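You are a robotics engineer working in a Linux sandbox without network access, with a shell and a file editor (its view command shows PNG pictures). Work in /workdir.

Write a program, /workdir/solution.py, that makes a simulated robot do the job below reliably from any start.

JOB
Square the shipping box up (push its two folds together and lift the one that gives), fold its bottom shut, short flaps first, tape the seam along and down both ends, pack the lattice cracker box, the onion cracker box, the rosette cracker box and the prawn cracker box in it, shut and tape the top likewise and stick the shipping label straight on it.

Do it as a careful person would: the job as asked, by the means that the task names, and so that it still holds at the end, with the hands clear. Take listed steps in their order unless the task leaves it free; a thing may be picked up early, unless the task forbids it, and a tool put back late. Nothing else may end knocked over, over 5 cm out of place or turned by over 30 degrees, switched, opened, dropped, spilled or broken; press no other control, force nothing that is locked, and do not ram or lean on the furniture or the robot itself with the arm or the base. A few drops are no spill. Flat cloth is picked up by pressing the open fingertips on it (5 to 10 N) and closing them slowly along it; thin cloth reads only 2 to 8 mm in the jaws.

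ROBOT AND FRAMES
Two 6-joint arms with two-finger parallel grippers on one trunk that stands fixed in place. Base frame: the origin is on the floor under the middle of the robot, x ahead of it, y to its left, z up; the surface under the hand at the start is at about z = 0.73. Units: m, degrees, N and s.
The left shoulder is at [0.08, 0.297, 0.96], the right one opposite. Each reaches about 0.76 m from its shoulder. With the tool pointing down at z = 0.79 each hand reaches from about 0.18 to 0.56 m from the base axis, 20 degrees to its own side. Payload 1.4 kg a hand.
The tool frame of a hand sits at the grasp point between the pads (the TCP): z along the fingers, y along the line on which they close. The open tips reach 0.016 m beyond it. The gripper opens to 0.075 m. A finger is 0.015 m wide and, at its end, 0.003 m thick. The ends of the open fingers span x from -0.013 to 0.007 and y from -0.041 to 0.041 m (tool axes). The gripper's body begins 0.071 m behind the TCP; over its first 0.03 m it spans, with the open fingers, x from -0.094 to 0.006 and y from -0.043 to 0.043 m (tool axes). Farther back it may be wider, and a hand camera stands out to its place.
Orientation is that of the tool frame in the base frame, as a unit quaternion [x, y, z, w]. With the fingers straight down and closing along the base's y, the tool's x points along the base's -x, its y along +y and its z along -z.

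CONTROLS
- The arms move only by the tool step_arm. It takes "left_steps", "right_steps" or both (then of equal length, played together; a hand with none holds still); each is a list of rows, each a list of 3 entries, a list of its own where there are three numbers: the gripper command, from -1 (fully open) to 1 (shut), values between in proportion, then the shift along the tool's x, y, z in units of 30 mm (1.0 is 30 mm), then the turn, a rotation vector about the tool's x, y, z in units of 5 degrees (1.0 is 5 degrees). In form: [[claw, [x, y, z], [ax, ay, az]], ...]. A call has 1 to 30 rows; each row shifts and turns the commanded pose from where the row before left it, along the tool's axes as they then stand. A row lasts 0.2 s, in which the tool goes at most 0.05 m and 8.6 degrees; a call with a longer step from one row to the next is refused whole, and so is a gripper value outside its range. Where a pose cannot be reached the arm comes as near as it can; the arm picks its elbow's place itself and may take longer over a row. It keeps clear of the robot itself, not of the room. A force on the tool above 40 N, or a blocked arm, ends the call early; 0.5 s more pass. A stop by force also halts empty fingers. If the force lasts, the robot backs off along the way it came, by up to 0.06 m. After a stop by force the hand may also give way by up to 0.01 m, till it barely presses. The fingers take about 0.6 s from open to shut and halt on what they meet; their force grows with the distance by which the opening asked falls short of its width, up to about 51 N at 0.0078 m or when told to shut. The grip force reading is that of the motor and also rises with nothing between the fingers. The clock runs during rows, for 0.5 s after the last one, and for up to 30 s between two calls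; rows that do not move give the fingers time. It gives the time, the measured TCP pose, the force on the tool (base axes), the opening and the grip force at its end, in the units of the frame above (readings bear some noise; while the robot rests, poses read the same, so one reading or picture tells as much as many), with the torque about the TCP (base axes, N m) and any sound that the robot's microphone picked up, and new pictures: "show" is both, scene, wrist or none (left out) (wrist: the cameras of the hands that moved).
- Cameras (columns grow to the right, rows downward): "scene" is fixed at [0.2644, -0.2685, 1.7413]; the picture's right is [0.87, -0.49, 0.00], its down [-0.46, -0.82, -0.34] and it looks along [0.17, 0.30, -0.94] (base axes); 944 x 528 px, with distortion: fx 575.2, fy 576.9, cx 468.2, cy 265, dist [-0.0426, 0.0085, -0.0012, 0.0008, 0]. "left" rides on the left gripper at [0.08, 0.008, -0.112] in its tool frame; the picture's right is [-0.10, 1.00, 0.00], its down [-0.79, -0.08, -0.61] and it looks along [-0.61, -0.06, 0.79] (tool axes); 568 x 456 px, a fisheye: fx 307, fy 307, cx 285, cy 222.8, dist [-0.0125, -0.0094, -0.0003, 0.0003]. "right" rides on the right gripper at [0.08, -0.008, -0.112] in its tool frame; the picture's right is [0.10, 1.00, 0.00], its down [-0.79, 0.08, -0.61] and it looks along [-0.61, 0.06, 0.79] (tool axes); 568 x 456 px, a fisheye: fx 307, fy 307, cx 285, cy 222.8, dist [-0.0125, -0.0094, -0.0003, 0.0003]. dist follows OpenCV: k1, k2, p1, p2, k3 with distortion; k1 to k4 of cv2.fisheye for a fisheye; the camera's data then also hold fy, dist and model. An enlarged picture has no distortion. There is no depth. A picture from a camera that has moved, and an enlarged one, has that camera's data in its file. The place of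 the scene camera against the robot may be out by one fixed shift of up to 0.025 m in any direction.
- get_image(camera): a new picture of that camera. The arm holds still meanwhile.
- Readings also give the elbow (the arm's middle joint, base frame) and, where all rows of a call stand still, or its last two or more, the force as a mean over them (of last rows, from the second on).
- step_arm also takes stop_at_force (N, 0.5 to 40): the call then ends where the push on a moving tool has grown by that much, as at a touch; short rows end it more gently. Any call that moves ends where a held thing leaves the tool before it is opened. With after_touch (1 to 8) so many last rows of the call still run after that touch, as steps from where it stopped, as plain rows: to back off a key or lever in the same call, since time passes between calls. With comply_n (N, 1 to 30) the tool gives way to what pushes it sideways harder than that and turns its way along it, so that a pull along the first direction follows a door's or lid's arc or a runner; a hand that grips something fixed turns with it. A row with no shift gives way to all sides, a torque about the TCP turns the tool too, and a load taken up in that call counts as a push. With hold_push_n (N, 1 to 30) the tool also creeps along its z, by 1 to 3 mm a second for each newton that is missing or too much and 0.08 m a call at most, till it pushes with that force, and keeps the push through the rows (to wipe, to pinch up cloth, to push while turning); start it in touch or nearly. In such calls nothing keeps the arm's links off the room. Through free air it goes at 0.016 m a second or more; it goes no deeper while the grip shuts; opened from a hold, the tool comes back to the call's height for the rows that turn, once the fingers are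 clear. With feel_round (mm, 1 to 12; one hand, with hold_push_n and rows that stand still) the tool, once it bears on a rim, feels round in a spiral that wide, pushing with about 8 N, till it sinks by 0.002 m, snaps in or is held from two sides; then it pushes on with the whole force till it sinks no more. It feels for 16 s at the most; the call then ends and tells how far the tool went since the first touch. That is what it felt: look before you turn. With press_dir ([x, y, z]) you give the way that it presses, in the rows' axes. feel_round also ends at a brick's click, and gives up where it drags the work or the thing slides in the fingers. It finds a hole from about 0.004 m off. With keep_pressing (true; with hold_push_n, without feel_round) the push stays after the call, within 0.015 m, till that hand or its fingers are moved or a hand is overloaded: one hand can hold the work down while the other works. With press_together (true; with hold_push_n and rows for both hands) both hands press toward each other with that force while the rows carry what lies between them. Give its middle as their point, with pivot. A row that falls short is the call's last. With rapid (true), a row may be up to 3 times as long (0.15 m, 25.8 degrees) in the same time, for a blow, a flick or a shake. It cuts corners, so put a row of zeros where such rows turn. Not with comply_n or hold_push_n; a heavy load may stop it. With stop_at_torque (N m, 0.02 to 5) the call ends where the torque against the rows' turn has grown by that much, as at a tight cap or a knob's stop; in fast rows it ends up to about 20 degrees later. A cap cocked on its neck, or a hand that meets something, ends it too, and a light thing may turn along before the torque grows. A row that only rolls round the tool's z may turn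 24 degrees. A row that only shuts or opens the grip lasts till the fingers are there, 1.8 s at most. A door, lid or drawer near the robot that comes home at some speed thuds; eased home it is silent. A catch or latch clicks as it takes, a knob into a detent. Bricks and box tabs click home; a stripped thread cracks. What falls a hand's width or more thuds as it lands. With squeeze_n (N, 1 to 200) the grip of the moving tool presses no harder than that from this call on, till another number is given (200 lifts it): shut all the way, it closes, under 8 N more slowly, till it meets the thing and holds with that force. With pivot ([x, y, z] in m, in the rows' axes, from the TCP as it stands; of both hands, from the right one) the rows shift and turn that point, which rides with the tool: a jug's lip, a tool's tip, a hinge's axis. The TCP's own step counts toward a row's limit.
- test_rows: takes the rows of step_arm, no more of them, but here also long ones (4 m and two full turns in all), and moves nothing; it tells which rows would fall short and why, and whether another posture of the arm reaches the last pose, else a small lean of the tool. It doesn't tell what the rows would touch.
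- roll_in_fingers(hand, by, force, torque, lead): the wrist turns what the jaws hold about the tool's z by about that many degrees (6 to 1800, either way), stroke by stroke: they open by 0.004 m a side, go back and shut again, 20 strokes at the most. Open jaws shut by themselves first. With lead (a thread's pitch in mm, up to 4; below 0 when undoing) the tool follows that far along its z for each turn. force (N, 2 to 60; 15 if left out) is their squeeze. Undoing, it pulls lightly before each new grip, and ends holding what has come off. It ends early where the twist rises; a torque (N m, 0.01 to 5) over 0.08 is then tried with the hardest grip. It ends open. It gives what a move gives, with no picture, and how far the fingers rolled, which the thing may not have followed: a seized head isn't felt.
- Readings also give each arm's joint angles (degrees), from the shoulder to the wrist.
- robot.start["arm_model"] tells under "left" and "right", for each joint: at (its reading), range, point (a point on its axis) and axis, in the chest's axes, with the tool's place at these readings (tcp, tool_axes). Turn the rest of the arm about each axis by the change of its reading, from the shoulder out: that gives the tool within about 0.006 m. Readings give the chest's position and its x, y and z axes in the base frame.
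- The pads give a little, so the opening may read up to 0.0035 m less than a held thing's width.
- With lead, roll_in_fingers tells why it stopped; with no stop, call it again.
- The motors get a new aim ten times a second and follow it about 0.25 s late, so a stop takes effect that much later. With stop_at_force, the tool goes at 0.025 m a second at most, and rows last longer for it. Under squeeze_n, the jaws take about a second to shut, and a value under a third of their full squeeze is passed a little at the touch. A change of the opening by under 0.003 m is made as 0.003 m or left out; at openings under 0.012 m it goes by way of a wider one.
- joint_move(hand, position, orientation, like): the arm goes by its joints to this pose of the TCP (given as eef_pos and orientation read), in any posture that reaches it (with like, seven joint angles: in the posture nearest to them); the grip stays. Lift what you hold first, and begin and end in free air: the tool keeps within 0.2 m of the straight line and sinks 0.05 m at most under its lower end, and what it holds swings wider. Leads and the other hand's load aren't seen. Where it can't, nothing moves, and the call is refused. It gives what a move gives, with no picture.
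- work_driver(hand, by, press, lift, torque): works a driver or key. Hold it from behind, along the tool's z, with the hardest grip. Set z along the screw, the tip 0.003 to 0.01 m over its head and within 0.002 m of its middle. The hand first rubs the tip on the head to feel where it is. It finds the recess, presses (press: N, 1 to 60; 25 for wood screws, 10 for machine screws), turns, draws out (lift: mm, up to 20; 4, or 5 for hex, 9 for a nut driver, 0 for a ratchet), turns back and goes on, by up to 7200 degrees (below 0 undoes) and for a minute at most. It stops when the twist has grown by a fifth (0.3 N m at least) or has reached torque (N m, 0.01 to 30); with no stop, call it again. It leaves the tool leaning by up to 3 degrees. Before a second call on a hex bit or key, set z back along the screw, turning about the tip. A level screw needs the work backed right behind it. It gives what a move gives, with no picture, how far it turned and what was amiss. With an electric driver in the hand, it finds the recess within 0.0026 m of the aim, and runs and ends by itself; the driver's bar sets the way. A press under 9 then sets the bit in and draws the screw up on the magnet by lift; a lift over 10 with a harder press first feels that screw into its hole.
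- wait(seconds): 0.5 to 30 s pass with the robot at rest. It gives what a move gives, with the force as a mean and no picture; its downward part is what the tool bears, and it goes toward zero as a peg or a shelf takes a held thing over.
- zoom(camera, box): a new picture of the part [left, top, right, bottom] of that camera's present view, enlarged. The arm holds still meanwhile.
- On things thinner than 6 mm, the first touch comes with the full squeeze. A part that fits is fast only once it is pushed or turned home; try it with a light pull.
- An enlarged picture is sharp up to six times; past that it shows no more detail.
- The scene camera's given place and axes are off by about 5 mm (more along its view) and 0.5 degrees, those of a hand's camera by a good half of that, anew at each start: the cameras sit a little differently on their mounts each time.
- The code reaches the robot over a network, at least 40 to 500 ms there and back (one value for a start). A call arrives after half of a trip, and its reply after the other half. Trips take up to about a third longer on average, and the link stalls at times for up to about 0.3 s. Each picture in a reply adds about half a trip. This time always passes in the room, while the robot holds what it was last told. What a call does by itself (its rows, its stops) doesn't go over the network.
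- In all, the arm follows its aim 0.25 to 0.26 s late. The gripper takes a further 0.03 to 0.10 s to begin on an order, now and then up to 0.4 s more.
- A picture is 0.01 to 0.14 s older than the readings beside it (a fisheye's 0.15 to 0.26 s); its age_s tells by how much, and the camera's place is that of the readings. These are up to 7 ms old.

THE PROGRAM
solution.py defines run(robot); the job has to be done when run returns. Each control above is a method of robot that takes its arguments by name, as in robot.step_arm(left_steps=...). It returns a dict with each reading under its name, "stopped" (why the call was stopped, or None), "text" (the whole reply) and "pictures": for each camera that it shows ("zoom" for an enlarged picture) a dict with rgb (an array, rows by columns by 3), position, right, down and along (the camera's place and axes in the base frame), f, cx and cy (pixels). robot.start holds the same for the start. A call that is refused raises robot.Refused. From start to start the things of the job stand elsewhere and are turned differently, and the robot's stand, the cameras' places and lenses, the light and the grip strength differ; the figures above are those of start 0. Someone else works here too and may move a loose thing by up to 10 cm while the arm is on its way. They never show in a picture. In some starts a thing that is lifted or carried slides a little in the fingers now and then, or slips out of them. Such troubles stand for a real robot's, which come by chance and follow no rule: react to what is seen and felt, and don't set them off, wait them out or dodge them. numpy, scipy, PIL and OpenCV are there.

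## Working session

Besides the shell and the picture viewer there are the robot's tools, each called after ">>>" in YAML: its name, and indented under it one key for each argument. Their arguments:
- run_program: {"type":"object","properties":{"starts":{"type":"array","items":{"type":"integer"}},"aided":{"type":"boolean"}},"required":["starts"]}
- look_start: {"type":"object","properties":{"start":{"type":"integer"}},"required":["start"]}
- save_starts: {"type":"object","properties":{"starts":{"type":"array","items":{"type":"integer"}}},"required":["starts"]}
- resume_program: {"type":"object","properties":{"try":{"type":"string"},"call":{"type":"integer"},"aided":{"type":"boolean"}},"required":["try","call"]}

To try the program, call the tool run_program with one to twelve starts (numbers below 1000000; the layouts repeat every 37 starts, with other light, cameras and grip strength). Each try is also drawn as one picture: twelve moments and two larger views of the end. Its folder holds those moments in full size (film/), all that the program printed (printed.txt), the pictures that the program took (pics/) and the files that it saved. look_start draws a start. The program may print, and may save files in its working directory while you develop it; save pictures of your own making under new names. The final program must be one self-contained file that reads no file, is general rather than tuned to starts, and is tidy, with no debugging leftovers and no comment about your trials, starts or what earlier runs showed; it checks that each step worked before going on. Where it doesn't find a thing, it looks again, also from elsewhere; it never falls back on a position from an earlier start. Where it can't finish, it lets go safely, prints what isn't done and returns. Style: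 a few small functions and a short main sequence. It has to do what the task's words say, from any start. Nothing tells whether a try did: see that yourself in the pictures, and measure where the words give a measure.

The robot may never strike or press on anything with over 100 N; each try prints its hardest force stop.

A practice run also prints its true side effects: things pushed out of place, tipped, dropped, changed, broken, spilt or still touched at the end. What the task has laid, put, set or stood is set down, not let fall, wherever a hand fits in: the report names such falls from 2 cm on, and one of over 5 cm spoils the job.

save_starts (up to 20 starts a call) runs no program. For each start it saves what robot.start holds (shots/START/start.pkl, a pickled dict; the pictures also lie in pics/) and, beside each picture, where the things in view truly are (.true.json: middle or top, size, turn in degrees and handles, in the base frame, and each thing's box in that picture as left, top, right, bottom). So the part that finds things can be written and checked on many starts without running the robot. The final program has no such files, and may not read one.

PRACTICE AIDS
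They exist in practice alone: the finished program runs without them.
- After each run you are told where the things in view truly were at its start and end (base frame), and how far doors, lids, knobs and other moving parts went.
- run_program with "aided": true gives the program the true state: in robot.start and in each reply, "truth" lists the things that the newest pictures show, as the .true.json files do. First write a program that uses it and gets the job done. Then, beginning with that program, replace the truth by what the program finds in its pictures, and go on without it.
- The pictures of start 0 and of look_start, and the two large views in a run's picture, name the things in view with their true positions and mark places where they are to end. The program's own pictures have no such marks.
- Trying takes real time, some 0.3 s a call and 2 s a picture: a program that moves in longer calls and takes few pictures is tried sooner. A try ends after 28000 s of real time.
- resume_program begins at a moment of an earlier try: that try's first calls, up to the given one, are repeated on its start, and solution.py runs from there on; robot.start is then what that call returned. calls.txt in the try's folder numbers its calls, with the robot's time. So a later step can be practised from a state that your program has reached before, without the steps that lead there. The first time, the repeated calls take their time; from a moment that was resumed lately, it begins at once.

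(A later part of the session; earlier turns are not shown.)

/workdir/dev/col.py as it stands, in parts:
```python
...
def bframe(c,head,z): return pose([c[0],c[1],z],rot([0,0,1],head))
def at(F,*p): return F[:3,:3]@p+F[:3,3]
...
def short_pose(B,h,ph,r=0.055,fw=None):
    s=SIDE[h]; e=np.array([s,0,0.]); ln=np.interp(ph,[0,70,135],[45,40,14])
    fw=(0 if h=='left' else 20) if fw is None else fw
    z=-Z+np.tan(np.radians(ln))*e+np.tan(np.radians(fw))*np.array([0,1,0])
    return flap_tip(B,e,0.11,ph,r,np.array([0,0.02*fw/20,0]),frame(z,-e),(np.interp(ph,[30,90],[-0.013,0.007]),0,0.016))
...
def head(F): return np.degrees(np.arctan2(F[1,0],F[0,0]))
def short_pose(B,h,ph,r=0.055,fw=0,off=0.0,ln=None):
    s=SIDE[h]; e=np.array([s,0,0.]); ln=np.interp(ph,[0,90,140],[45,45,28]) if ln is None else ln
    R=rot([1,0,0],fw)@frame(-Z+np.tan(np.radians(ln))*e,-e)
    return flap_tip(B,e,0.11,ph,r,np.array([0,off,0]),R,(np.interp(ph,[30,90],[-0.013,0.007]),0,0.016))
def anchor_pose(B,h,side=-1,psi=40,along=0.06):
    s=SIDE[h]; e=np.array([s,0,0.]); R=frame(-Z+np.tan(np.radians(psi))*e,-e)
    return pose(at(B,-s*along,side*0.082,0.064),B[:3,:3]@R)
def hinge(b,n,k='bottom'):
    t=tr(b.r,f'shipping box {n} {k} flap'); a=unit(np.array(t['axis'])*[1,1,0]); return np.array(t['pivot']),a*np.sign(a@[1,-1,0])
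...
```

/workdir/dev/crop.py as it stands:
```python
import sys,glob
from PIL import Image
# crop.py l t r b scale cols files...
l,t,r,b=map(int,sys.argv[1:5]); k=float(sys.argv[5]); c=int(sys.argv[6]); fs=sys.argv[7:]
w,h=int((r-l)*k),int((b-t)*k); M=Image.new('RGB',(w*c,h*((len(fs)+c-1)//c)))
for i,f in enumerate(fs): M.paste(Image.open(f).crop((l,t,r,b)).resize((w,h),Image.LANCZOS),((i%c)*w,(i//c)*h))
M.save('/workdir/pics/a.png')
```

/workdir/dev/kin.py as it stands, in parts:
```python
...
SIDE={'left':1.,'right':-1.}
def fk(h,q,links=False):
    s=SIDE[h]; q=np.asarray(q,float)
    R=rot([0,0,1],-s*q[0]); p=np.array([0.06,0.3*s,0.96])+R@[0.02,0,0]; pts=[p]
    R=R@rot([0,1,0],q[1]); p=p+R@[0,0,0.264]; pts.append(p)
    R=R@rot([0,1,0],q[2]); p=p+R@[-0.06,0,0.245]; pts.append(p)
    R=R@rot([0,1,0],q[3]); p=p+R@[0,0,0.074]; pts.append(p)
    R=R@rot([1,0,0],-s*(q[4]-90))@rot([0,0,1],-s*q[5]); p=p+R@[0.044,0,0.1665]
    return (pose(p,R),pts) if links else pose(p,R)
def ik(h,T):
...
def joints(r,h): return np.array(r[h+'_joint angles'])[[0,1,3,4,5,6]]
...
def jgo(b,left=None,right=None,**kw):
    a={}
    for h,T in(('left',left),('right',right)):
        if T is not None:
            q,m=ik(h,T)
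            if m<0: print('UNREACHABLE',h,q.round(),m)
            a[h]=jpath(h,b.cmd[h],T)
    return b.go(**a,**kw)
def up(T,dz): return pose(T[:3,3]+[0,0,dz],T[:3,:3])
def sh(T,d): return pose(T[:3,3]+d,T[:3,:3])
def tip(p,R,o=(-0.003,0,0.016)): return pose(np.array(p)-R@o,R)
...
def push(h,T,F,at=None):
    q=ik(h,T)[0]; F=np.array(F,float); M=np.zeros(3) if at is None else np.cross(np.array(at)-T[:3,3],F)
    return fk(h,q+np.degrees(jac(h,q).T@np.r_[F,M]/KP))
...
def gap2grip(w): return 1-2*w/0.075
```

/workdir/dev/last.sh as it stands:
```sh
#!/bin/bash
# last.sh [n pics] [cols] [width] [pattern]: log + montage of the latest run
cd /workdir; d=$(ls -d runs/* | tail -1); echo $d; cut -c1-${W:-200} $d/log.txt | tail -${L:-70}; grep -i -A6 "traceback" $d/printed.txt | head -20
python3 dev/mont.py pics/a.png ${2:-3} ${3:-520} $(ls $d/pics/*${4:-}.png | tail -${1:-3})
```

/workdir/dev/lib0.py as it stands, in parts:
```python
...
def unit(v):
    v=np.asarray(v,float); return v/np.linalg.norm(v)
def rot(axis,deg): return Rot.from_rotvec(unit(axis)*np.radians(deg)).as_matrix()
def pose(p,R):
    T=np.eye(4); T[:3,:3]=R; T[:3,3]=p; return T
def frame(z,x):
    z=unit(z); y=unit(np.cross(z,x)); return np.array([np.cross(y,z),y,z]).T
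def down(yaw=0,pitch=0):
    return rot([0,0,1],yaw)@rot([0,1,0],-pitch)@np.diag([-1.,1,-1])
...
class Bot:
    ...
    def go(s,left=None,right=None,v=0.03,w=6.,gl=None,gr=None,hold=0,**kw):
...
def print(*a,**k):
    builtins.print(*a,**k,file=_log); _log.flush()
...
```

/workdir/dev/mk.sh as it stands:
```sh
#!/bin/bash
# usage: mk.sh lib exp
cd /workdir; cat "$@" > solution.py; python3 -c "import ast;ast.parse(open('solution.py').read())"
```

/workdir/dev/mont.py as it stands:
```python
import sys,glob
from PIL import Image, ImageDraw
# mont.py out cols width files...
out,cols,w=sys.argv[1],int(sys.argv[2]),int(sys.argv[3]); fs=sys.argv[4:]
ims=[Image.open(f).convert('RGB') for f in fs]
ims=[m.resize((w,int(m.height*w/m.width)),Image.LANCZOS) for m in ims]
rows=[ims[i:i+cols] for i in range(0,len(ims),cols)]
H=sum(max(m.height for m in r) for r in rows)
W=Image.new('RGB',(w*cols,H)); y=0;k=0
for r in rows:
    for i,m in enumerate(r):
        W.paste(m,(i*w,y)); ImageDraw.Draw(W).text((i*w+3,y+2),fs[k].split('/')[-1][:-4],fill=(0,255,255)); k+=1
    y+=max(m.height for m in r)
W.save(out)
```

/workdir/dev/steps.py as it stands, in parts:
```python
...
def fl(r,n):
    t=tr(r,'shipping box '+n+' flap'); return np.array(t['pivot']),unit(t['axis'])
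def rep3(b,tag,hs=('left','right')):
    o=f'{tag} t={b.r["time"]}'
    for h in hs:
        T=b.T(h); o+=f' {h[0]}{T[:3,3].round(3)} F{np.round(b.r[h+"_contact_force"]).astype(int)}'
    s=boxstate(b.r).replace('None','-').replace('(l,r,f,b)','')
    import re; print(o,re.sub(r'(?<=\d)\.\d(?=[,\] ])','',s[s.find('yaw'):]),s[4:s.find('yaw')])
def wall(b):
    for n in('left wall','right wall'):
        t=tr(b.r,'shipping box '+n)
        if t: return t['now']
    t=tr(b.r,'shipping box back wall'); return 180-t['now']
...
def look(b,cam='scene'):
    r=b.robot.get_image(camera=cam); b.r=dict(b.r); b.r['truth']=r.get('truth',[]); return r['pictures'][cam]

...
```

View /workdir/pics/a.png

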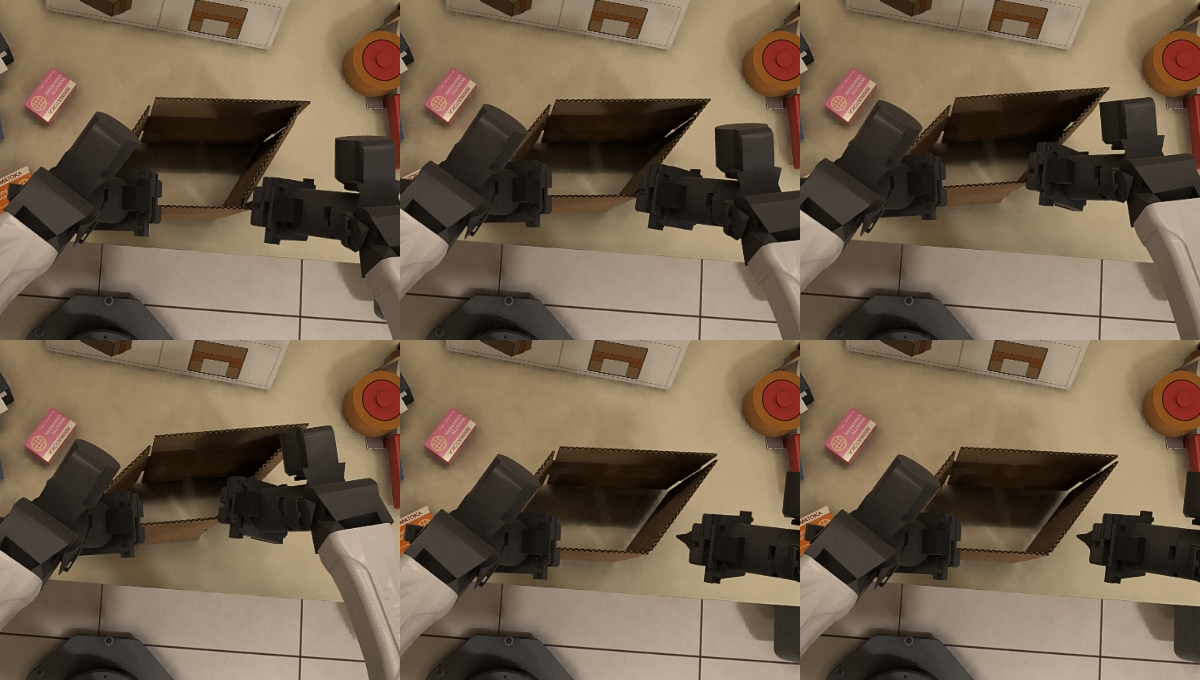

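```bash
cd /workdir
cat >> dev/col.py <<'EOF'
def squeeze_short(b,B,F=4.5,show=(),w=0.06,top=140):
    def S(ph,f,r=None):
        o={}
        for h in('left','right'):
            e=SIDE[h]*B[:3,0]; t=np.radians(ph)
            T=short_pose(B,h,ph,np.interp(ph,[0,60,140],[0.066,0.062,0.055]))
            o[h]=push(h,T,f*(np.cos(t)*e-np.sin(t)*Z))
        return o
    def out(P,d,z): return {h:sh(T,-d*SIDE[h]*B[:3,0]+z*Z) for h,T in P.items()}
    g=gap2grip(w); jgo(b,**out(S(0,0),0.05,0.05),gl=g,gr=g); b.go(**out(S(0,0),0.03,0))
    for ph,f in((0,0),(5,F),(20,F),(35,F),(50,F),(70,F),(90,F),(115,F),(top,F)):
        b.go(**S(ph,f),v=0.01,**({'show':'scene'} if ph in show else {})); rep3(b,ph)
    P=[S(110,0),S(80,0),S(50,0),out(S(30,0),0.04,0.03)]
    b.go(**{h:[p[h] for p in P] for h in P[0]},v=0.015,show='scene'); rep3(b,'back')
EOF
cat > dev/e24.py <<'EOF'
def run(robot):
    b=Bot(robot,'030_start25'); look(b); h='right'
    L=sh(b.cmd['left'],[-0.035,-0.01,0.03]); b.go(left=L,hold=2); rep3(b,'air',[])
    p,u=fl(b.r,'back bottom'); X=unit([u[0],u[1],0]); X*=np.sign(X[0]); Y=np.cross(Z,X); D=p-0.11*X
    def wp(th):
        t=np.radians(th); return tip(D-0.135*(np.cos(t)*X+np.sin(t)*Y)-0.03*Z,down(max(0,th-90)*0.8+10,52),(-0.013,0,0.016))
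    jgo(b,right=up(wp(35),0.03),gr=1); b.go(right=[wp(th) for th in(35,70,100,120,135,148)],v=0.015); rep3(b,'over',[h])
    b.go(right=[wp(th) for th in(130,110,90,70)],v=0.015); rep3(b,'back',[h])
    jgo(b,right=pose([0.22,-0.35,1.02],down(0,20))); look(b); rep3(b,'air',[])
    p,a=hinge(b,'back'); B0=bframe(p,np.degrees(np.arctan2(a[1],a[0])),0.9); B1=bframe((0.54,0.0),-85,0.9)
    L=B1@np.linalg.inv(B0)@b.cmd['left']; print(ik('left',L))
    b.go(left=L,v=0.015,w=5); rep3(b,'turned',['left']); b.go(left=up(L,-0.03),v=0.01); rep3(b,'down',['left'])
    b.go(gl=-0.3,hold=3); b.go(left=sh(b.cmd['left'],0.08*Z+[-0.05,0.08,0]))
    look(b); rep3(b,'free',[]); l,r=hinge(b,'left')[0],hinge(b,'right')[0]; d=r-l
    B=bframe((l+r)/2,np.degrees(np.arctan2(d[1],d[0])),0.908); print(B[:3,3],head(B))
    squeeze_short(b,B,show=(20,50,90,140))
    for k in(5,15): b.r=robot.wait(seconds=k); look(b); rep3(b,'wait',[])
EOF
dev/mk.sh dev/lib0.py dev/kin.py dev/gun.py dev/steps.py dev/col.py dev/e24.py
```

```text
(no output)
```

>>> resume_program:
  try: "030_start25"
  call: 28
  aided: true

```text
start 25: the program ran to its end; ended at 143 s after 29 calls; force stops 0; side effects: none; picture: runs/040_start25/film.png
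truly, at the start (base frame, m): shipping box middle [0.487, -0.078, 0.732], turned -96.0 degrees; lattice cracker box middle [0.438, 0.198, 0.749], turned -59.0 degrees; shipping box inside top [0.443, -0.074, 0.813], turned -96.0 degrees; onion cracker box middle [0.428, 0.38, 0.749], turned -116.0 degrees; rosette cracker box middle [0.608, 0.143, 0.749], turned 148.0 degrees; prawn cracker box middle [0.547, 0.274, 0.749], turned -74.0 degrees; shipping label middle [0.665, 0.283, 0.805], turned -54.0 degrees; shipping box left bottom flap middle [0.403, -0.04, 0.738], turned to 0.0 degrees (shut 90.0, open 0.0); shipping box front bottom flap middle [0.396, -0.069, 0.732], turned to 0.0 degrees (shut 90.0, open 0.0); shipping box back bottom flap middle [0.381, -0.229, 0.741], turned to 0.0 degrees (shut 90.0, open 0.0); shipping box left wall middle [0.49, -0.048, 0.738], turned to 2.0 degrees (shut 90.0, open 0.0); shipping box back wall middle [0.472, -0.238, 0.741], turned to 178.0 degrees (shut 90.0, open 0.0); label feeder middle [0.686, 0.298, 0.767], turned -54.0 degrees; shipping box left top flap middle [0.577, -0.057, 0.738], turned to 0.0 degrees (shut 90.0, open 0.0); shipping box front top flap middle [0.578, -0.087, 0.732], turned to 0.0 degrees (shut 90.0, open 0.0); shipping box back top flap middle [0.562, -0.247, 0.741], turned to 0.0 degrees (shut 90.0, open 0.0)
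truly, at the end (base frame, m): shipping box middle [0.366, 0.028, 0.861], turned -8.0 degrees; lattice cracker box middle [0.44, 0.2, 0.749], turned -57.0 degrees; shipping box inside top [0.378, 0.109, 0.906], turned -8.0 degrees; onion cracker box middle [0.428, 0.38, 0.749], turned -116.0 degrees; rosette cracker box middle [0.612, 0.147, 0.749], turned 149.0 degrees; prawn cracker box middle [0.547, 0.274, 0.749], turned -74.0 degrees; shipping label middle [0.665, 0.283, 0.805], turned -54.0 degrees; shipping box back bottom flap middle [0.502, 0.118, 0.953], turned to -0.9 degrees (shut 90.0, open 0.0); shipping box left bottom flap middle [0.325, 0.09, 0.949], turned to 1.4 degrees (shut 90.0, open 0.0); shipping box front bottom flap middle [0.366, 0.028, 0.953], turned to -0.9 degrees (shut 90.0, open 0.0); shipping box back wall middle [0.502, 0.118, 0.861], turned to 139.4 degrees (shut 90.0, open 0.0); shipping box right bottom flap middle [0.544, 0.056, 0.949], turned to 1.4 degrees (shut 90.0, open 0.0); shipping box left wall middle [0.324, 0.091, 0.861], turned to 40.6 degrees (shut 90.0, open 0.0); shipping box right wall middle [0.544, 0.055, 0.861], turned to 40.6 degrees (shut 90.0, open 0.0); shipping box back top flap middle [0.502, 0.118, 0.77], turned to -0.9 degrees (shut 90.0, open 0.0); shipping box left top flap middle [0.325, 0.09, 0.774], turned to 0.4 degrees (shut 90.0, open 0.0)
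truly, parts that move: shipping box left bottom flap turns from 90 (shut) to 0 (open) degrees: 0 at the start, -1.3 to 3.8 on the way, 1.4 at the end; shipping box front bottom flap turns from 90 (shut) to 0 (open) degrees: 0 at the start, -2.5 to 2.3 on the way, -0.9 at the end; shipping box back bottom flap turns from 90 (shut) to 0 (open) degrees: 0 at the start, -2.3 to 3.2 on the way, -0.9 at the end; shipping box left wall turns from 90 (shut) to 0 (open) degrees: 2 at the start, 2 to 53.9 on the way, 40.6 at the end; shipping box back wall turns from 90 (shut) to 0 (open) degrees: 178 at the start, 126.1 to 178 on the way, 139.4 at the end; shipping box left top flap turns from 90 (shut) to 0 (open) degrees: 0 at the start, -1.3 to 0.4 on the way, 0.4 at the end; shipping box front top flap turns from 90 (shut) to 0 (open) degrees: 0 at the start, -2.3 to 1.7 on the way, -2.3 at the end; shipping box back top flap turns from 90 (shut) to 0 (open) degrees: 0 at the start, -0.9 to 0.2 on the way, -0.9 at the end
```

```bash
cd /workdir; W=230 dev/last.sh 1; python3 dev/crop.py 380 100 780 440 1.0 3 $(ls $(ls -d runs/* | tail -1)/pics/*scene.png | tail -8 | head -6)
```

```text
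runs/040_start25
air t=68.8 yaw 0 tilt 87 wall 53 bot [0, -0, 0, 0] top [-1, -, -, -0] [0.36, -0.167, 0.861] 
over t=78.4 r[ 0.445 -0.126  0.89 ] F[-2  0 -1] yaw 1 tilt 83 wall 23 bot [-1, -0, 1, -1] top [-, 0, -, -0] [0.322, -0.087, 0.858] 
back t=82.2 r[ 0.28  -0.166  0.892] F[2 0 0] yaw 1 tilt 83 wall 24 bot [-1, -0, 1, -1] top [-1, -, 1, -] [0.32, -0.093, 0.858] 
air t=86.1 yaw 0 tilt 83 wall 26 bot [-1, -0, 1, -1] top [-, 0, -, -0] [0.321, -0.098, 0.858] 
(array([ 20.2174,  48.5661,  33.566 ,  78.5834,  54.2508, -59.0831]), np.float64(4.805168603537496))
turned t=91.0 l[0.511 0.059 1.   ] F[-4  1 -3] yaw -84 tilt 92 wall 52 bot [-1, -0, 1, -1] top [0, -, -, -0] [0.367, 0.089, 0.876] 
down t=92.5 l[0.509 0.059 0.983] F[ 4 -1  6] yaw -85 tilt 91 wall 52 bot [-1, -0, 1, -0] top [0, -, -, 0] [0.369, 0.089, 0.865] 
free t=96.1 yaw -84 tilt 90 wall 53 bot [-1, -0, 1, -0] top [0, -, 1, -] [0.366, 0.086, 0.861] 
[0.436 0.045 0.908] -84.8521151758637
0 t=104.7 l[0.425 0.181 0.975] F[1 2 0] r[ 0.448 -0.092  0.972] F[ 0 -1 -1] yaw -78 tilt 90 wall 53 bot [1, 1, 0, -0] top [0, 0, -, -] [0.36, 0.079, 0.861] 
5 t=106.2 l[0.423 0.159 0.979] F[2 0 0] r[ 0.444 -0.07   0.977] F[ 1  0 -1] yaw -62 tilt 90 wall 53 bot [1, 1, 0, -0] top [0, 0, -, -] [0.356, 0.056, 0.861] 
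20 t=107.4 l[0.425 0.144 0.977] F[ 1 -1  2] r[ 0.443 -0.053  0.977] F[-1 -2  0] yaw -44 tilt 90 wall 48 bot [1, 2, 0, -0] top [0, 0, -, -] [0.355, 0.039, 0.861] 
35 t=108.8 l[0.425 0.132 0.968] F[ 0  2 -1] r[ 0.442 -0.041  0.967] F[ 0 -1  0] yaw -31 tilt 90 wall 42 bot [1, 2, 0, -0] top [0, 0, -, -] [0.355, 0.031, 0.861] 
50 t=110.1 l[0.425 0.121 0.955] F[0 1 0] r[ 0.438 -0.032  0.953] F[-1 -2  1] yaw -22 tilt 90 wall 35 bot [1, 2, 0, -0] top [0, -, -, 0] [0.359, 0.027, 0.861] 
70 t=111.7 l[0.422 0.113 0.934] F[-2  1 -1] r[ 0.438 -0.023  0.937] F[ 1 -2  2] yaw -15 tilt 90 wall 33 bot [1, 1, 0, -0] top [0, -, -, 0] [0.363, 0.02, 0.861] 
90 t=113.1 l[0.423 0.109 0.92 ] F[0 1 2] r[ 0.44  -0.021  0.92 ] F[ 1 -1  3] yaw -13 tilt 90 wall 30 bot [2, 1, -0, -0] top [0, -, -0, -] [0.364, 0.018, 0.861] 
115 t=114.7 l[0.422 0.117 0.902] F[-3  3  3] r[ 0.442 -0.033  0.898] F[-3 -3  1] yaw -8 tilt 90 wall 23 bot [3, 3, -2, -2] top [0, -, -2, -] [0.364, 0.02, 0.861] 
140 t=116.3 l[0.422 0.125 0.904] F[-2  3 12] r[ 0.447 -0.043  0.9  ] F[-2 -3  8] yaw -8 tilt 90 wall 22 bot [3, 3, -2, -1] top [0, -, -2, -] [0.364, 0.021, 0.861] 
back t=120.0 l[0.424 0.183 0.99 ] F[ 0  0 -2] r[ 0.448 -0.094  0.986] F[-1  0 -2] yaw -8 tilt 90 wall 40 bot [1, 1, -0, -0] top [0, -, -, -0] [0.366, 0.028, 0.861] 
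wait t=125.9 yaw -8 tilt 90 wall 40 bot [1, 1, -0, -0] top [0, -, -, -0] [0.366, 0.028, 0.861] 
wait t=142.3 yaw -8 tilt 90 wall 40 bot [1, 1, -0, -0] top [0, -, -, -0] [0.366, 0.028, 0.861] 
```

View /workdir/pics/a.png

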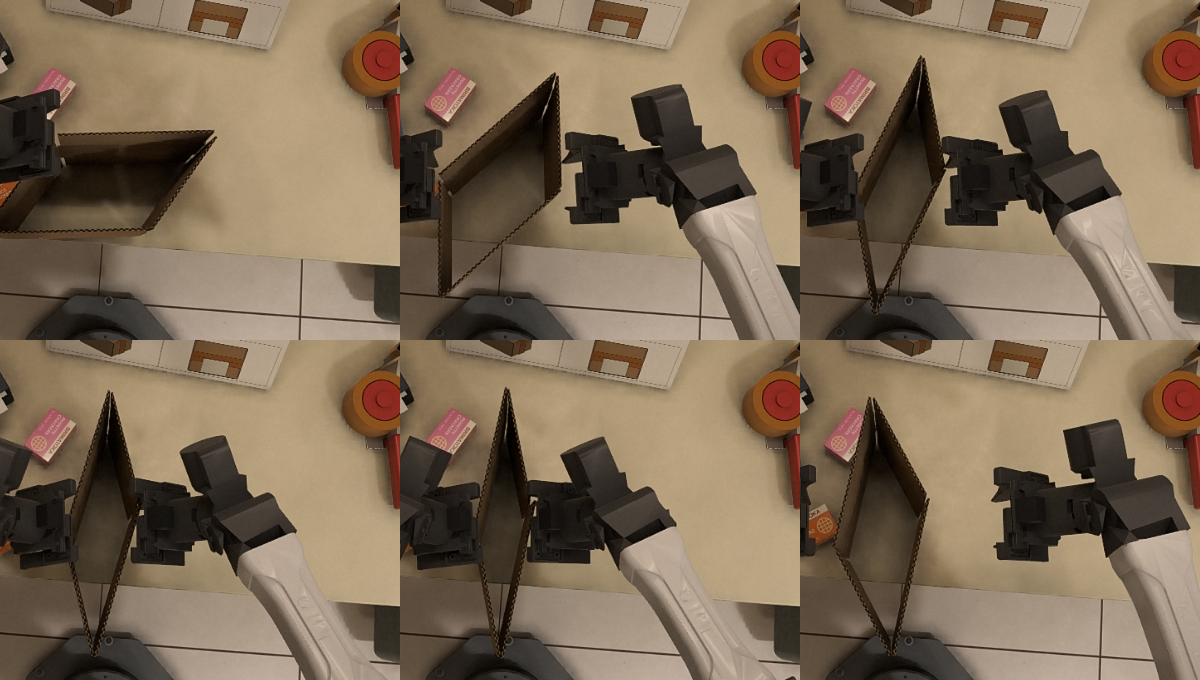

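```bash
cd /workdir; cat >> dev/col.py <<'EOF'
def square(b,B,over=137):
    A=anchor_pose(B,'left')
    def wp(th,z):
        t=np.radians(th); return tip(at(B,0.112+0.125*np.cos(t),-0.08+0.125*np.sin(t),z-0.025),B[:3,:3]@rot([0,0,1],-8)@frame([-np.tan(np.radians(60)),0,-1],[1,0,0]),(-0.013,0,0.016))
    W=sh(wp(50,0.025),0.05*B[:3,0]); jgo(b,left=up(A,0.025),right=sh(W,0.06*Z),gr=1)
    b.go(right=[W]+[wp(th,0.025) for th in(60,90,110,125,over)],v=0.015,show='scene'); rep3(b,'over')
    b.go(right=[wp(th,0.025) for th in(115,95,70)],v=0.015); rep3(b,'back')
    b.go(right=[wp(th,0.025) for th in(80,93)],v=0.01); rep3(b,'sq')
    b.go(left=up(A,-0.005),right=wp(93,0),v=0.01); rep3(b,'down')
    b.go(gl=-0.5,hold=2); b.go(left=sh(A,0.07*Z-0.06*B[:3,0]),right=sh(b.cmd['right'],0.05*B[:3,0]))
def midframe(b,k='bottom',z=0.908):
    look(b); l,r=hinge(b,'left',k)[0],hinge(b,'right',k)[0]; d=r-l
    return bframe((l+r)/2,np.degrees(np.arctan2(d[1],d[0])),z)
EOF
cat > dev/e24.py <<'EOF'
def run(robot):
    b=Bot(robot,'038_start25'); square(b,bframe((0.475,-0.06),-92,0.908))
    B=midframe(b); rep3(b,'free',[]); print(B[:3,3],head(B))
    assert abs(wall(b)-90)<12
    squeeze_short(b,B,show=(20,50,90,140))
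    for k in(5,15): b.r=robot.wait(seconds=k); look(b); rep3(b,'wait',[])
EOF
dev/mk.sh dev/lib0.py dev/kin.py dev/gun.py dev/steps.py dev/col.py dev/e24.py
```

```text
(no output)
```

>>> resume_program:
  try: "038_start25"
  call: 38
  aided: true

```text
start 25: the program crashed; ended at 105 s after 9 calls; force stops 0; side effects: none; picture: runs/041_start25/film.png
truly, at the start (base frame, m): shipping box middle [0.487, -0.078, 0.732], turned -96.0 degrees; lattice cracker box middle [0.438, 0.198, 0.749], turned -59.0 degrees; shipping box inside top [0.443, -0.074, 0.813], turned -96.0 degrees; onion cracker box middle [0.428, 0.38, 0.749], turned -116.0 degrees; rosette cracker box middle [0.608, 0.143, 0.749], turned 148.0 degrees; prawn cracker box middle [0.547, 0.274, 0.749], turned -74.0 degrees; shipping label middle [0.665, 0.283, 0.805], turned -54.0 degrees; shipping box left bottom flap middle [0.403, -0.04, 0.738], turned to 0.0 degrees (shut 90.0, open 0.0); shipping box front bottom flap middle [0.396, -0.069, 0.732], turned to 0.0 degrees (shut 90.0, open 0.0); shipping box back bottom flap middle [0.381, -0.229, 0.741], turned to 0.0 degrees (shut 90.0, open 0.0); shipping box left wall middle [0.49, -0.048, 0.738], turned to 2.0 degrees (shut 90.0, open 0.0); shipping box back wall middle [0.472, -0.238, 0.741], turned to 178.0 degrees (shut 90.0, open 0.0); label feeder middle [0.686, 0.298, 0.767], turned -54.0 degrees; shipping box left top flap middle [0.577, -0.057, 0.738], turned to 0.0 degrees (shut 90.0, open 0.0); shipping box front top flap middle [0.578, -0.087, 0.732], turned to 0.0 degrees (shut 90.0, open 0.0); shipping box back top flap middle [0.562, -0.247, 0.741], turned to 0.0 degrees (shut 90.0, open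 0.0)
truly, at the end (base frame, m): shipping box middle [0.397, -0.047, 0.861], turned -88.0 degrees; shipping box inside top [0.479, -0.044, 0.906], turned -88.0 degrees; onion cracker box middle [0.428, 0.38, 0.749], turned -116.0 degrees; rosette cracker box middle [0.612, 0.147, 0.749], turned 149.0 degrees; prawn cracker box middle [0.547, 0.274, 0.749], turned -74.0 degrees; shipping label middle [0.665, 0.283, 0.805], turned -54.0 degrees; shipping box right wall middle [0.482, -0.17, 0.861], turned to 79.7 degrees (shut 90.0, open 0.0); shipping box right bottom flap middle [0.481, -0.169, 0.949], turned to 1.4 degrees (shut 90.0, open 0.0); shipping box left bottom flap middle [0.475, 0.054, 0.949], turned to -1.1 degrees (shut 90.0, open 0.0); shipping box right top flap middle [0.481, -0.17, 0.774], turned to 0.8 degrees (shut 90.0, open 0.0); shipping box front bottom flap middle [0.398, -0.047, 0.953], turned to 1.0 degrees (shut 90.0, open 0.0); shipping box back wall middle [0.559, -0.07, 0.861], turned to 100.3 degrees (shut 90.0, open 0.0); shipping box left wall middle [0.475, 0.053, 0.861], turned to 79.7 degrees (shut 90.0, open 0.0); shipping box back bottom flap middle [0.559, -0.07, 0.953], turned to 0.7 degrees (shut 90.0, open 0.0); shipping box back top flap middle [0.559, -0.07, 0.77], turned to 0.5 degrees (shut 90.0, open 0.0); shipping box front top flap middle [0.397, -0.047, 0.77], turned to 0.4 degrees (shut 90.0, open 0.0)
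truly, parts that move: shipping box left bottom flap turns from 90 (shut) to 0 (open) degrees: 0 at the start, -1.1 to 0 on the way, -1.1 at the end; shipping box front bottom flap turns from 90 (shut) to 0 (open) degrees: 0 at the start, -1.4 to 1.1 on the way, 1 at the end; shipping box back bottom flap turns from 90 (shut) to 0 (open) degrees: 0 at the start, 0 to 0.7 on the way, 0.7 at the end; shipping box left wall turns from 90 (shut) to 0 (open) degrees: 2 at the start, 2 to 119.6 on the way, 79.7 at the end; shipping box back wall turns from 90 (shut) to 0 (open) degrees: 178 at the start, 60.4 to 178 on the way, 100.3 at the end; shipping box left top flap turns from 90 (shut) to 0 (open) degrees: 0 at the start, -1.3 to 0 on the way, -1.3 at the end; shipping box front top flap turns from 90 (shut) to 0 (open) degrees: 0 at the start, 0 to 0.5 on the way, 0.4 at the end; shipping box back top flap turns from 90 (shut) to 0 (open) degrees: 0 at the start, 0 to 0.5 on the way, 0.5 at the end
Traceback (most recent call last):
  File "solution.py", line 365, in run
    squeeze_short(b,B,show=(20,50,90,140))
    ~~~~~~~~~~~~~^^^^^^^^^^^^^^^^^^^^^^^^^
  File "solution.py", line 343, in squeeze_short
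    g=gap2grip(w); jgo(b,**out(S(0,0),0.05,0.05),gl=g,gr=g); b.go(**out(S(0,0),0.03,0))
                   ~~~^^^^^^^^^^^^^^^^^^^^^^^^^^^^^^^^^^^^^
  File "solution.py", line 137, in jgo
    return b.go(**a,**kw)
           ~~~~^^^^^^^^^^
  File "solution.py", line 47, in go
    A=seq[h][-1]; seq[h]+=[within(h,lerp(A,paths[h][i],(k+1)/m)) for k in range(m)]
                           ~~~~~~^^^^^^^^^^^^^^^^^^^^^^^^^^^^^^^
  File "solution.py", line 188, in within
    assert m>-12,('unreachable',h,q.round(),m)
           ^^^^^
AssertionError: ('unreachable', 'right', array([ -4.,  43.,  39., 104.,  45., -97.]), np.float64(-15.507082049591133))
```

```bash
cd /workdir; W=230 dev/last.sh 1; python3 dev/crop.py 380 100 780 440 1.0 3 $(ls $(ls -d runs/* | tail -1)/pics/*scene.png | tail -8 | head -6)
```

```text
runs/041_start25
UNREACHABLE right [ -20.   40.   64.   92.   31. -109.] -3.7917367421066928
  clamp right [-21.  33.  72.  88.  38. -99.] 0
  clamp right [ -20.   36.   68.   89.   34. -104.] -1
  clamp right [ -20.   40.   64.   92.   31. -109.] -4
over t=94.4 l[0.386 0.012 0.991] F[-2  3 -2] r[ 0.484 -0.112  0.9  ] F[ 3 -2  0] yaw -90 tilt 94 wall 119 bot [-1, 4, -0, 0] top [-, 0, 0, -] [0.377, -0.04, 0.873] 
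back t=97.6 l[0.39  0.009 0.992] F[-1  1 -2] r[ 0.502 -0.235  0.906] F[-2  1  0] yaw -90 tilt 93 wall 79 bot [-1, 1, -0, 0] top [-, 0, 0, -] [0.384, -0.044, 0.875] 
sq t=99.7 l[0.39  0.009 0.993] F[-2  1 -2] r[ 0.514 -0.193  0.901] F[ 2 -2  1] yaw -90 tilt 93 wall 81 bot [-1, 1, -0, 0] top [-, 0, -, 0] [0.384, -0.044, 0.875] 
down t=101.1 l[0.397 0.002 0.977] F[ 2 -1  6] r[ 0.517 -0.193  0.887] F[ 0 -1  0] yaw -91 tilt 90 wall 86 bot [-1, 1, 1, 0] top [-, 0, -, 0] [0.396, -0.056, 0.862] 
free t=104.7 yaw -88 tilt 90 wall 79 bot [-1, 1, 1, 0] top [-, 0, -, 0] [0.397, -0.047, 0.861] 
[ 0.478  -0.0585  0.908 ] -88.45878135627612
UNREACHABLE right [ -4.  43.  39. 104.  45. -97.] -15.507082049591105
  clamp right [ -5.  42.  50.  91.  41. -94.] -3
  clamp right [ -4.  42.  45.  97.  43. -96.] -9
  clamp right [ -4.  43.  41.  96.  44. -97.] -8
Traceback (most recent call last):
  File "solution.py", line 365, in run
    squeeze_short(b,B,show=(20,50,90,140))
```

View /workdir/pics/a.png

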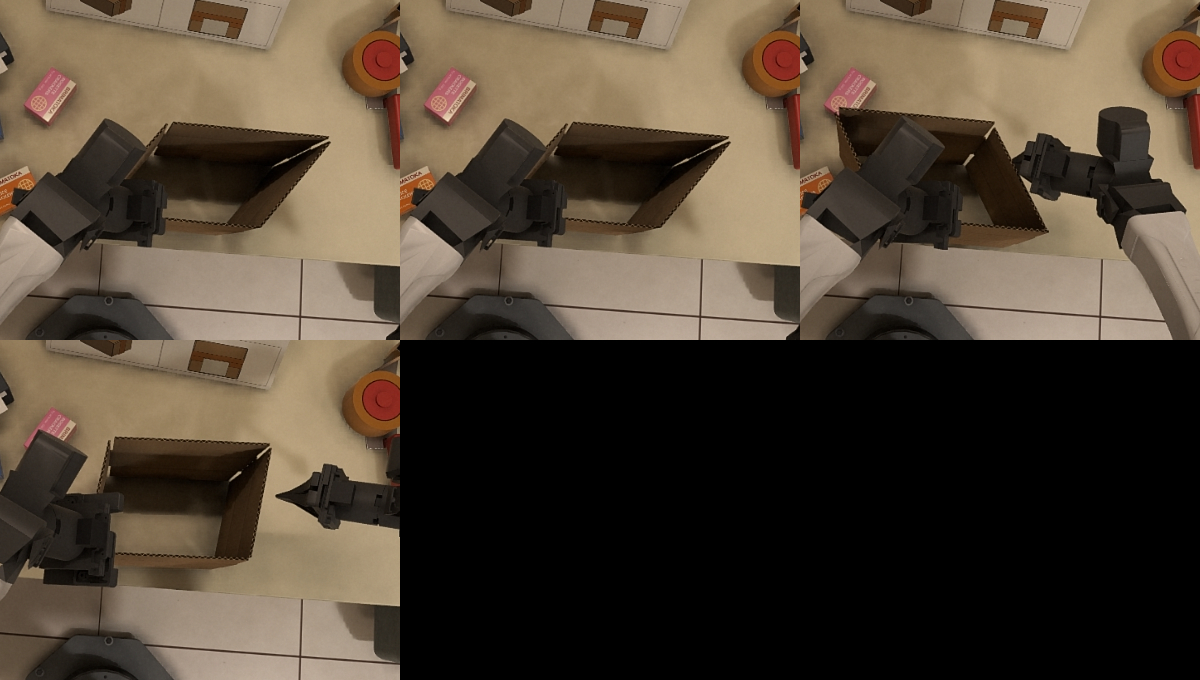

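```bash
cd /workdir; cat >> dev/col.py <<'EOF'
def lag(b,h,cap=12.):
    """joint offset between command and arm, limited to that of a push of cap newtons"""
    q=joints(b.r,h); d=ik(h,b.cmd[h])[0]-ik(h,b.T(h))[0]
    e=np.linalg.norm(b.cmd[h][:3,3]-b.T(h)[:3,3]); return d*min(1,cap/300/max(e,1e-6))
def off(h,T,d): return fk(h,ik(h,T)[0]+d)
def track(b,cap=12.,**kw):
    a={h:off(h,kw.pop(h),lag(b,h,cap)) for h in('left','right') if h in kw}
    return b.go(**a,**kw)
def err(b,P): return ' '.join(f'{h[0]}{((b.T(h)[:3,3]-T[:3,3])*1000).round().astype(int)}' for h,T in P.items())
def square(b,B,over=137):
    A=anchor_pose(B,'left'); U=up(A,0.025)
    def wp(th,z):
        t=np.radians(th); return tip(at(B,0.112+0.125*np.cos(t),-0.08+0.125*np.sin(t),z-0.025),B[:3,:3]@rot([0,0,1],-8)@frame([-np.tan(np.radians(60)),0,-1],[1,0,0]),(-0.013,0,0.016))
    W=sh(wp(50,0.025),0.05*B[:3,0]); jgo(b,left=U,right=sh(W,0.02*Z),gr=1)
    b.go(right=[W]+[wp(th,0.025) for th in(60,90,110)],v=0.015)
    for th in(125,over): track(b,left=U,right=wp(th,0.025),v=0.015); rep3(b,th)
    b.go(left=[U]*3,right=[wp(th,0.025) for th in(115,95,70)],v=0.015); rep3(b,'back')
    b.go(right=wp(85,0.025),v=0.01); track(b,left=U,right=wp(91,0.025)); rep3(b,'sq')
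    b.go(left=up(b.cmd['left'],-0.03),right=up(b.cmd['right'],-0.025),v=0.01); rep3(b,'down')
    b.go(right=sh(b.cmd['right'],0.05*B[:3,0])); b.go(gl=-0.7,hold=2); b.go(left=sh(b.T('left'),0.07*Z-0.06*B[:3,0]))
def squeeze_short(b,B,show=(),w=0.06,top=140):
    S=lambda ph: {h:short_pose(B,h,ph,np.interp(ph,[0,60,140],[0.064,0.062,0.055]),fw=np.interp(ph,[0,90],[10,0])) for h in('left','right')}
    def out(P,d,z): return {h:sh(T,-d*SIDE[h]*B[:3,0]+z*Z) for h,T in P.items()}
    g=gap2grip(w); jgo(b,**out(S(0),0.04,0.01),gl=g,gr=g); b.go(**out(S(0),0.015,0))
    for ph in(0,12,24,36,50,65,80,100,120,top):
        track(b,**S(ph),v=0.01,**({'show':'scene'} if ph in show else {})); rep3(b,f'{ph} {err(b,S(ph))}')
    P=[S(110),S(80),S(50),out(S(30),0.04,0.02)]
    b.go(**{h:[p[h] for p in P] for h in P[0]},v=0.015,show='scene'); rep3(b,'back')
EOF
cat > dev/e24.py <<'EOF'
def run(robot):
    b=Bot(robot,'038_start25'); square(b,bframe((0.468,-0.03),-96,0.908))
    B=midframe(b); rep3(b,'free',[]); print(B[:3,3],head(B))
    assert abs(wall(b)-90)<12
    squeeze_short(b,B,show=(24,50,100,140))
    for k in(5,15): b.r=robot.wait(seconds=k); look(b); rep3(b,'wait',[])
EOF
dev/mk.sh dev/lib0.py dev/kin.py dev/gun.py dev/steps.py dev/col.py dev/e24.py
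```

```text
(no output)
```

>>> resume_program:
  try: "038_start25"
  call: 38
  aided: true

```text
start 25: the program ran to its end; ended at 152 s after 30 calls; force stops 0; side effects: none; picture: runs/042_start25/film.png
truly, at the start (base frame, m): shipping box middle [0.487, -0.078, 0.732], turned -96.0 degrees; lattice cracker box middle [0.438, 0.198, 0.749], turned -59.0 degrees; shipping box inside top [0.443, -0.074, 0.813], turned -96.0 degrees; onion cracker box middle [0.428, 0.38, 0.749], turned -116.0 degrees; rosette cracker box middle [0.608, 0.143, 0.749], turned 148.0 degrees; prawn cracker box middle [0.547, 0.274, 0.749], turned -74.0 degrees; shipping label middle [0.665, 0.283, 0.805], turned -54.0 degrees; shipping box left bottom flap middle [0.403, -0.04, 0.738], turned to 0.0 degrees (shut 90.0, open 0.0); shipping box front bottom flap middle [0.396, -0.069, 0.732], turned to 0.0 degrees (shut 90.0, open 0.0); shipping box back bottom flap middle [0.381, -0.229, 0.741], turned to 0.0 degrees (shut 90.0, open 0.0); shipping box left wall middle [0.49, -0.048, 0.738], turned to 2.0 degrees (shut 90.0, open 0.0); shipping box back wall middle [0.472, -0.238, 0.741], turned to 178.0 degrees (shut 90.0, open 0.0); label feeder middle [0.686, 0.298, 0.767], turned -54.0 degrees; shipping box left top flap middle [0.577, -0.057, 0.738], turned to 0.0 degrees (shut 90.0, open 0.0); shipping box front top flap middle [0.578, -0.087, 0.732], turned to 0.0 degrees (shut 90.0, open 0.0); shipping box back top flap middle [0.562, -0.247, 0.741], turned to 0.0 degrees (shut 90.0, open 0.0)
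truly, at the end (base frame, m): shipping box middle [0.393, -0.063, 0.861], turned -4.0 degrees; lattice cracker box middle [0.437, 0.199, 0.749], turned -58.0 degrees; shipping box inside top [0.399, 0.019, 0.906], turned -4.0 degrees; onion cracker box middle [0.428, 0.38, 0.749], turned -116.0 degrees; rosette cracker box middle [0.612, 0.147, 0.749], turned 149.0 degrees; shipping label middle [0.665, 0.283, 0.805], turned -54.0 degrees; shipping box back bottom flap middle [0.521, 0.037, 0.953], turned to 0.3 degrees (shut 90.0, open 0.0); shipping box front bottom flap middle [0.393, -0.063, 0.953], turned to -0.5 degrees (shut 90.0, open 0.0); shipping box back wall middle [0.521, 0.037, 0.861], turned to 138.5 degrees (shut 90.0, open 0.0); shipping box right bottom flap middle [0.567, -0.022, 0.949], turned to 1.0 degrees (shut 90.0, open 0.0); shipping box left bottom flap middle [0.346, -0.003, 0.949], turned to 1.3 degrees (shut 90.0, open 0.0); shipping box right wall middle [0.568, -0.023, 0.861], turned to 41.5 degrees (shut 90.0, open 0.0); shipping box left wall middle [0.346, -0.003, 0.861], turned to 41.5 degrees (shut 90.0, open 0.0); shipping box front top flap middle [0.393, -0.063, 0.77], turned to 0.3 degrees (shut 90.0, open 0.0); shipping box right top flap middle [0.567, -0.023, 0.774], turned to 0.7 degrees (shut 90.0, open 0.0); shipping box left top flap middle [0.346, -0.003, 0.774], turned to 0.7 degrees (shut 90.0, open 0.0)
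truly, parts that move: shipping box left bottom flap turns from 90 (shut) to 0 (open) degrees: 0 at the start, -1.1 to 2.8 on the way, 1.3 at the end; shipping box front bottom flap turns from 90 (shut) to 0 (open) degrees: 0 at the start, -2 to 1.2 on the way, -0.5 at the end; shipping box back bottom flap turns from 90 (shut) to 0 (open) degrees: 0 at the start, -0.9 to 0.7 on the way, 0.3 at the end; shipping box left wall turns from 90 (shut) to 0 (open) degrees: 2 at the start, 2 to 129.2 on the way, 41.5 at the end; shipping box back wall turns from 90 (shut) to 0 (open) degrees: 178 at the start, 50.8 to 178 on the way, 138.5 at the end; shipping box left top flap turns from 90 (shut) to 0 (open) degrees: 0 at the start, -1.3 to 0.9 on the way, 0.7 at the end; shipping box front top flap turns from 90 (shut) to 0 (open) degrees: 0 at the start, -2 to 0.5 on the way, 0.3 at the end; shipping box back top flap turns from 90 (shut) to 0 (open) degrees: 0 at the start, -1.6 to 0.7 on the way, -1.6 at the end
```

```bash
cd /workdir; W=230 dev/last.sh 1; python3 dev/crop.py 380 100 780 440 1.0 3 $(ls $(ls -d runs/* | tail -1)/pics/*scene.png | tail -8 | head -6)
```

```text
runs/042_start25
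125 t=93.9 l[0.385 0.046 0.993] F[-1  0 -1] r[ 0.481 -0.093  0.901] F[ 1 -2  0] yaw -94 tilt 95 wall 114 bot [-1, 1, 0, 0] top [-, 0, 0, -] [0.372, -0.006, 0.875] 
137 t=95.1 l[0.39  0.042 0.996] F[-1  2  0] r[ 0.471 -0.073  0.908] F[ 6 -2  0] yaw -95 tilt 95 wall 129 bot [-1, 5, -1, 0] top [-, 0, 0, -] [0.376, -0.011, 0.879] 
back t=98.4 l[0.39  0.043 0.994] F[1 0 0] r[ 0.484 -0.207  0.904] F[-2  1 -1] yaw -95 tilt 95 wall 84 bot [-1, 1, -1, 0] top [-, 0, 0, -] [0.377, -0.011, 0.878] 
sq t=101.1 l[0.391 0.041 0.994] F[ 0  2 -2] r[ 0.497 -0.165  0.905] F[-3  0  0] yaw -94 tilt 95 wall 83 bot [-1, 1, -2, 0] top [-, 0, -, 0] [0.379, -0.013, 0.878] 
down t=102.5 l[0.397 0.037 0.977] F[ 3 -1  5] r[ 0.502 -0.164  0.885] F[ 1 -2  1] yaw -95 tilt 90 wall 87 bot [-1, 1, 1, 0] top [-, 0, -, 0] [0.39, -0.021, 0.862] 
free t=107.4 yaw -95 tilt 90 wall 86 bot [-1, 1, 1, 0] top [-, 0, -, 0] [0.39, -0.02, 0.861] 
[ 0.471  -0.0315  0.908 ] -94.61476657788843
0 l[-1  0 -1] r[-2 -1 -1] t=112.6 l[0.48  0.1   0.973] F[2 0 1] r[ 0.458 -0.164  0.973] F[ 2 -1  0] yaw -95 tilt 90 wall 86 bot [-1, 1, 1, 0] top [0, 0, -, -] [0.39, -0.02, 0.861] 
12 l[ 0  4 -4] r[-3 -6  1] t=113.9 l[0.481 0.091 0.969] F[-3  2 -1] r[ 0.458 -0.156  0.973] F[-2 -1 -1] yaw -89 tilt 90 wall 84 bot [1, 2, 1, 0] top [0, 0, -, -] [0.392, -0.025, 0.861] 
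24 l[1 0 1] r[ 0 -2  0] t=115.2 l[0.48  0.074 0.97 ] F[-3  2 -1] r[ 0.462 -0.14   0.969] F[-3 -2 -2] yaw -63 tilt 90 wall 59 bot [2, 4, 0, 0] top [0, 0, -, -] [0.418, -0.03, 0.861] 
36 l[-2  3 -1] r[0 2 0] t=116.6 l[0.477 0.065 0.962] F[-2  2 -1] r[ 0.463 -0.123  0.964] F[-2 -2 -1] yaw -52 tilt 90 wall 48 bot [2, 1, 0, -0] top [0, -, 0, -] [0.425, -0.029, 0.862] 
50 l[-1  1  1] r[ 6 -2  6] t=117.8 l[0.476 0.049 0.958] F[-2  2 -1] r[ 0.47  -0.112  0.963] F[-3 -1  0] yaw -42 tilt 90 wall 39 bot [2, 0, -0, -0] top [0, 0, 0, -] [0.419, -0.032, 0.861] 
65 l[-2  1  0] r[ 7  1 13] t=119.5 l[0.474 0.036 0.946] F[-1  2  0] r[ 0.472 -0.097  0.959] F[-4 -2  4] yaw -32 tilt 90 wall 31 bot [2, 0, -0, -0] top [0, -, -0, 0] [0.409, -0.032, 0.861] 
80 l[-1  0 -2] r[11  7 19] t=121.0 l[0.475 0.028 0.932] F[0 3 1] r[ 0.477 -0.084  0.954] F[-2 -3  7] yaw -27 tilt 90 wall 23 bot [2, 0, -1, -0] top [0, -, -2, 0] [0.41, -0.027, 0.861] 
100 l[ 2 -7 10] r[-4  2  1] t=122.7 l[0.478 0.019 0.926] F[0 3 0] r[ 0.462 -0.087  0.918] F[-2 -3  8] yaw -17 tilt 90 wall 24 bot [2, 2, -1, -0] top [0, -, -1, -] [0.391, -0.045, 0.861] 
120 l[ 3 -4 11] r[-12  -6 -24] t=124.5 l[0.48  0.027 0.909] F[-2  3  2] r[ 0.454 -0.101  0.874] F[ 1 -1  1] yaw -10 tilt 90 wall 13 bot [2, 1, -1, -0] top [0, -, -0, -] [0.391, -0.035, 0.861] 
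140 l[  7 -11  21] r[-10  -5 -14] t=125.9 l[0.484 0.032 0.906] F[-2  3  8] r[ 0.455 -0.11   0.871] F[ 0 -2 -1] yaw -10 tilt 90 wall 12 bot [2, 0, -1, -0] top [-, -, 0, -1] [0.391, -0.038, 0.861] 
back t=129.5 l[0.481 0.11  0.977] F[ 1 -1  0] r[ 0.458 -0.172  0.978] F[1 0 0] yaw -4 tilt 90 wall 41 bot [1, 1, -0, 0] top [-, 0, 0, -] [0.393, -0.063, 0.861] 
wait t=135.5 yaw -4 tilt 90 wall 41 bot [1, 1, -0, 0] top [-, 0, 0, -] [0.393, -0.063, 0.861] 
wait t=151.8 yaw -4 tilt 90 wall 41 bot [1, 1, -0, 0] top [-, 0, 0, -] [0.393, -0.063, 0.861] 
```

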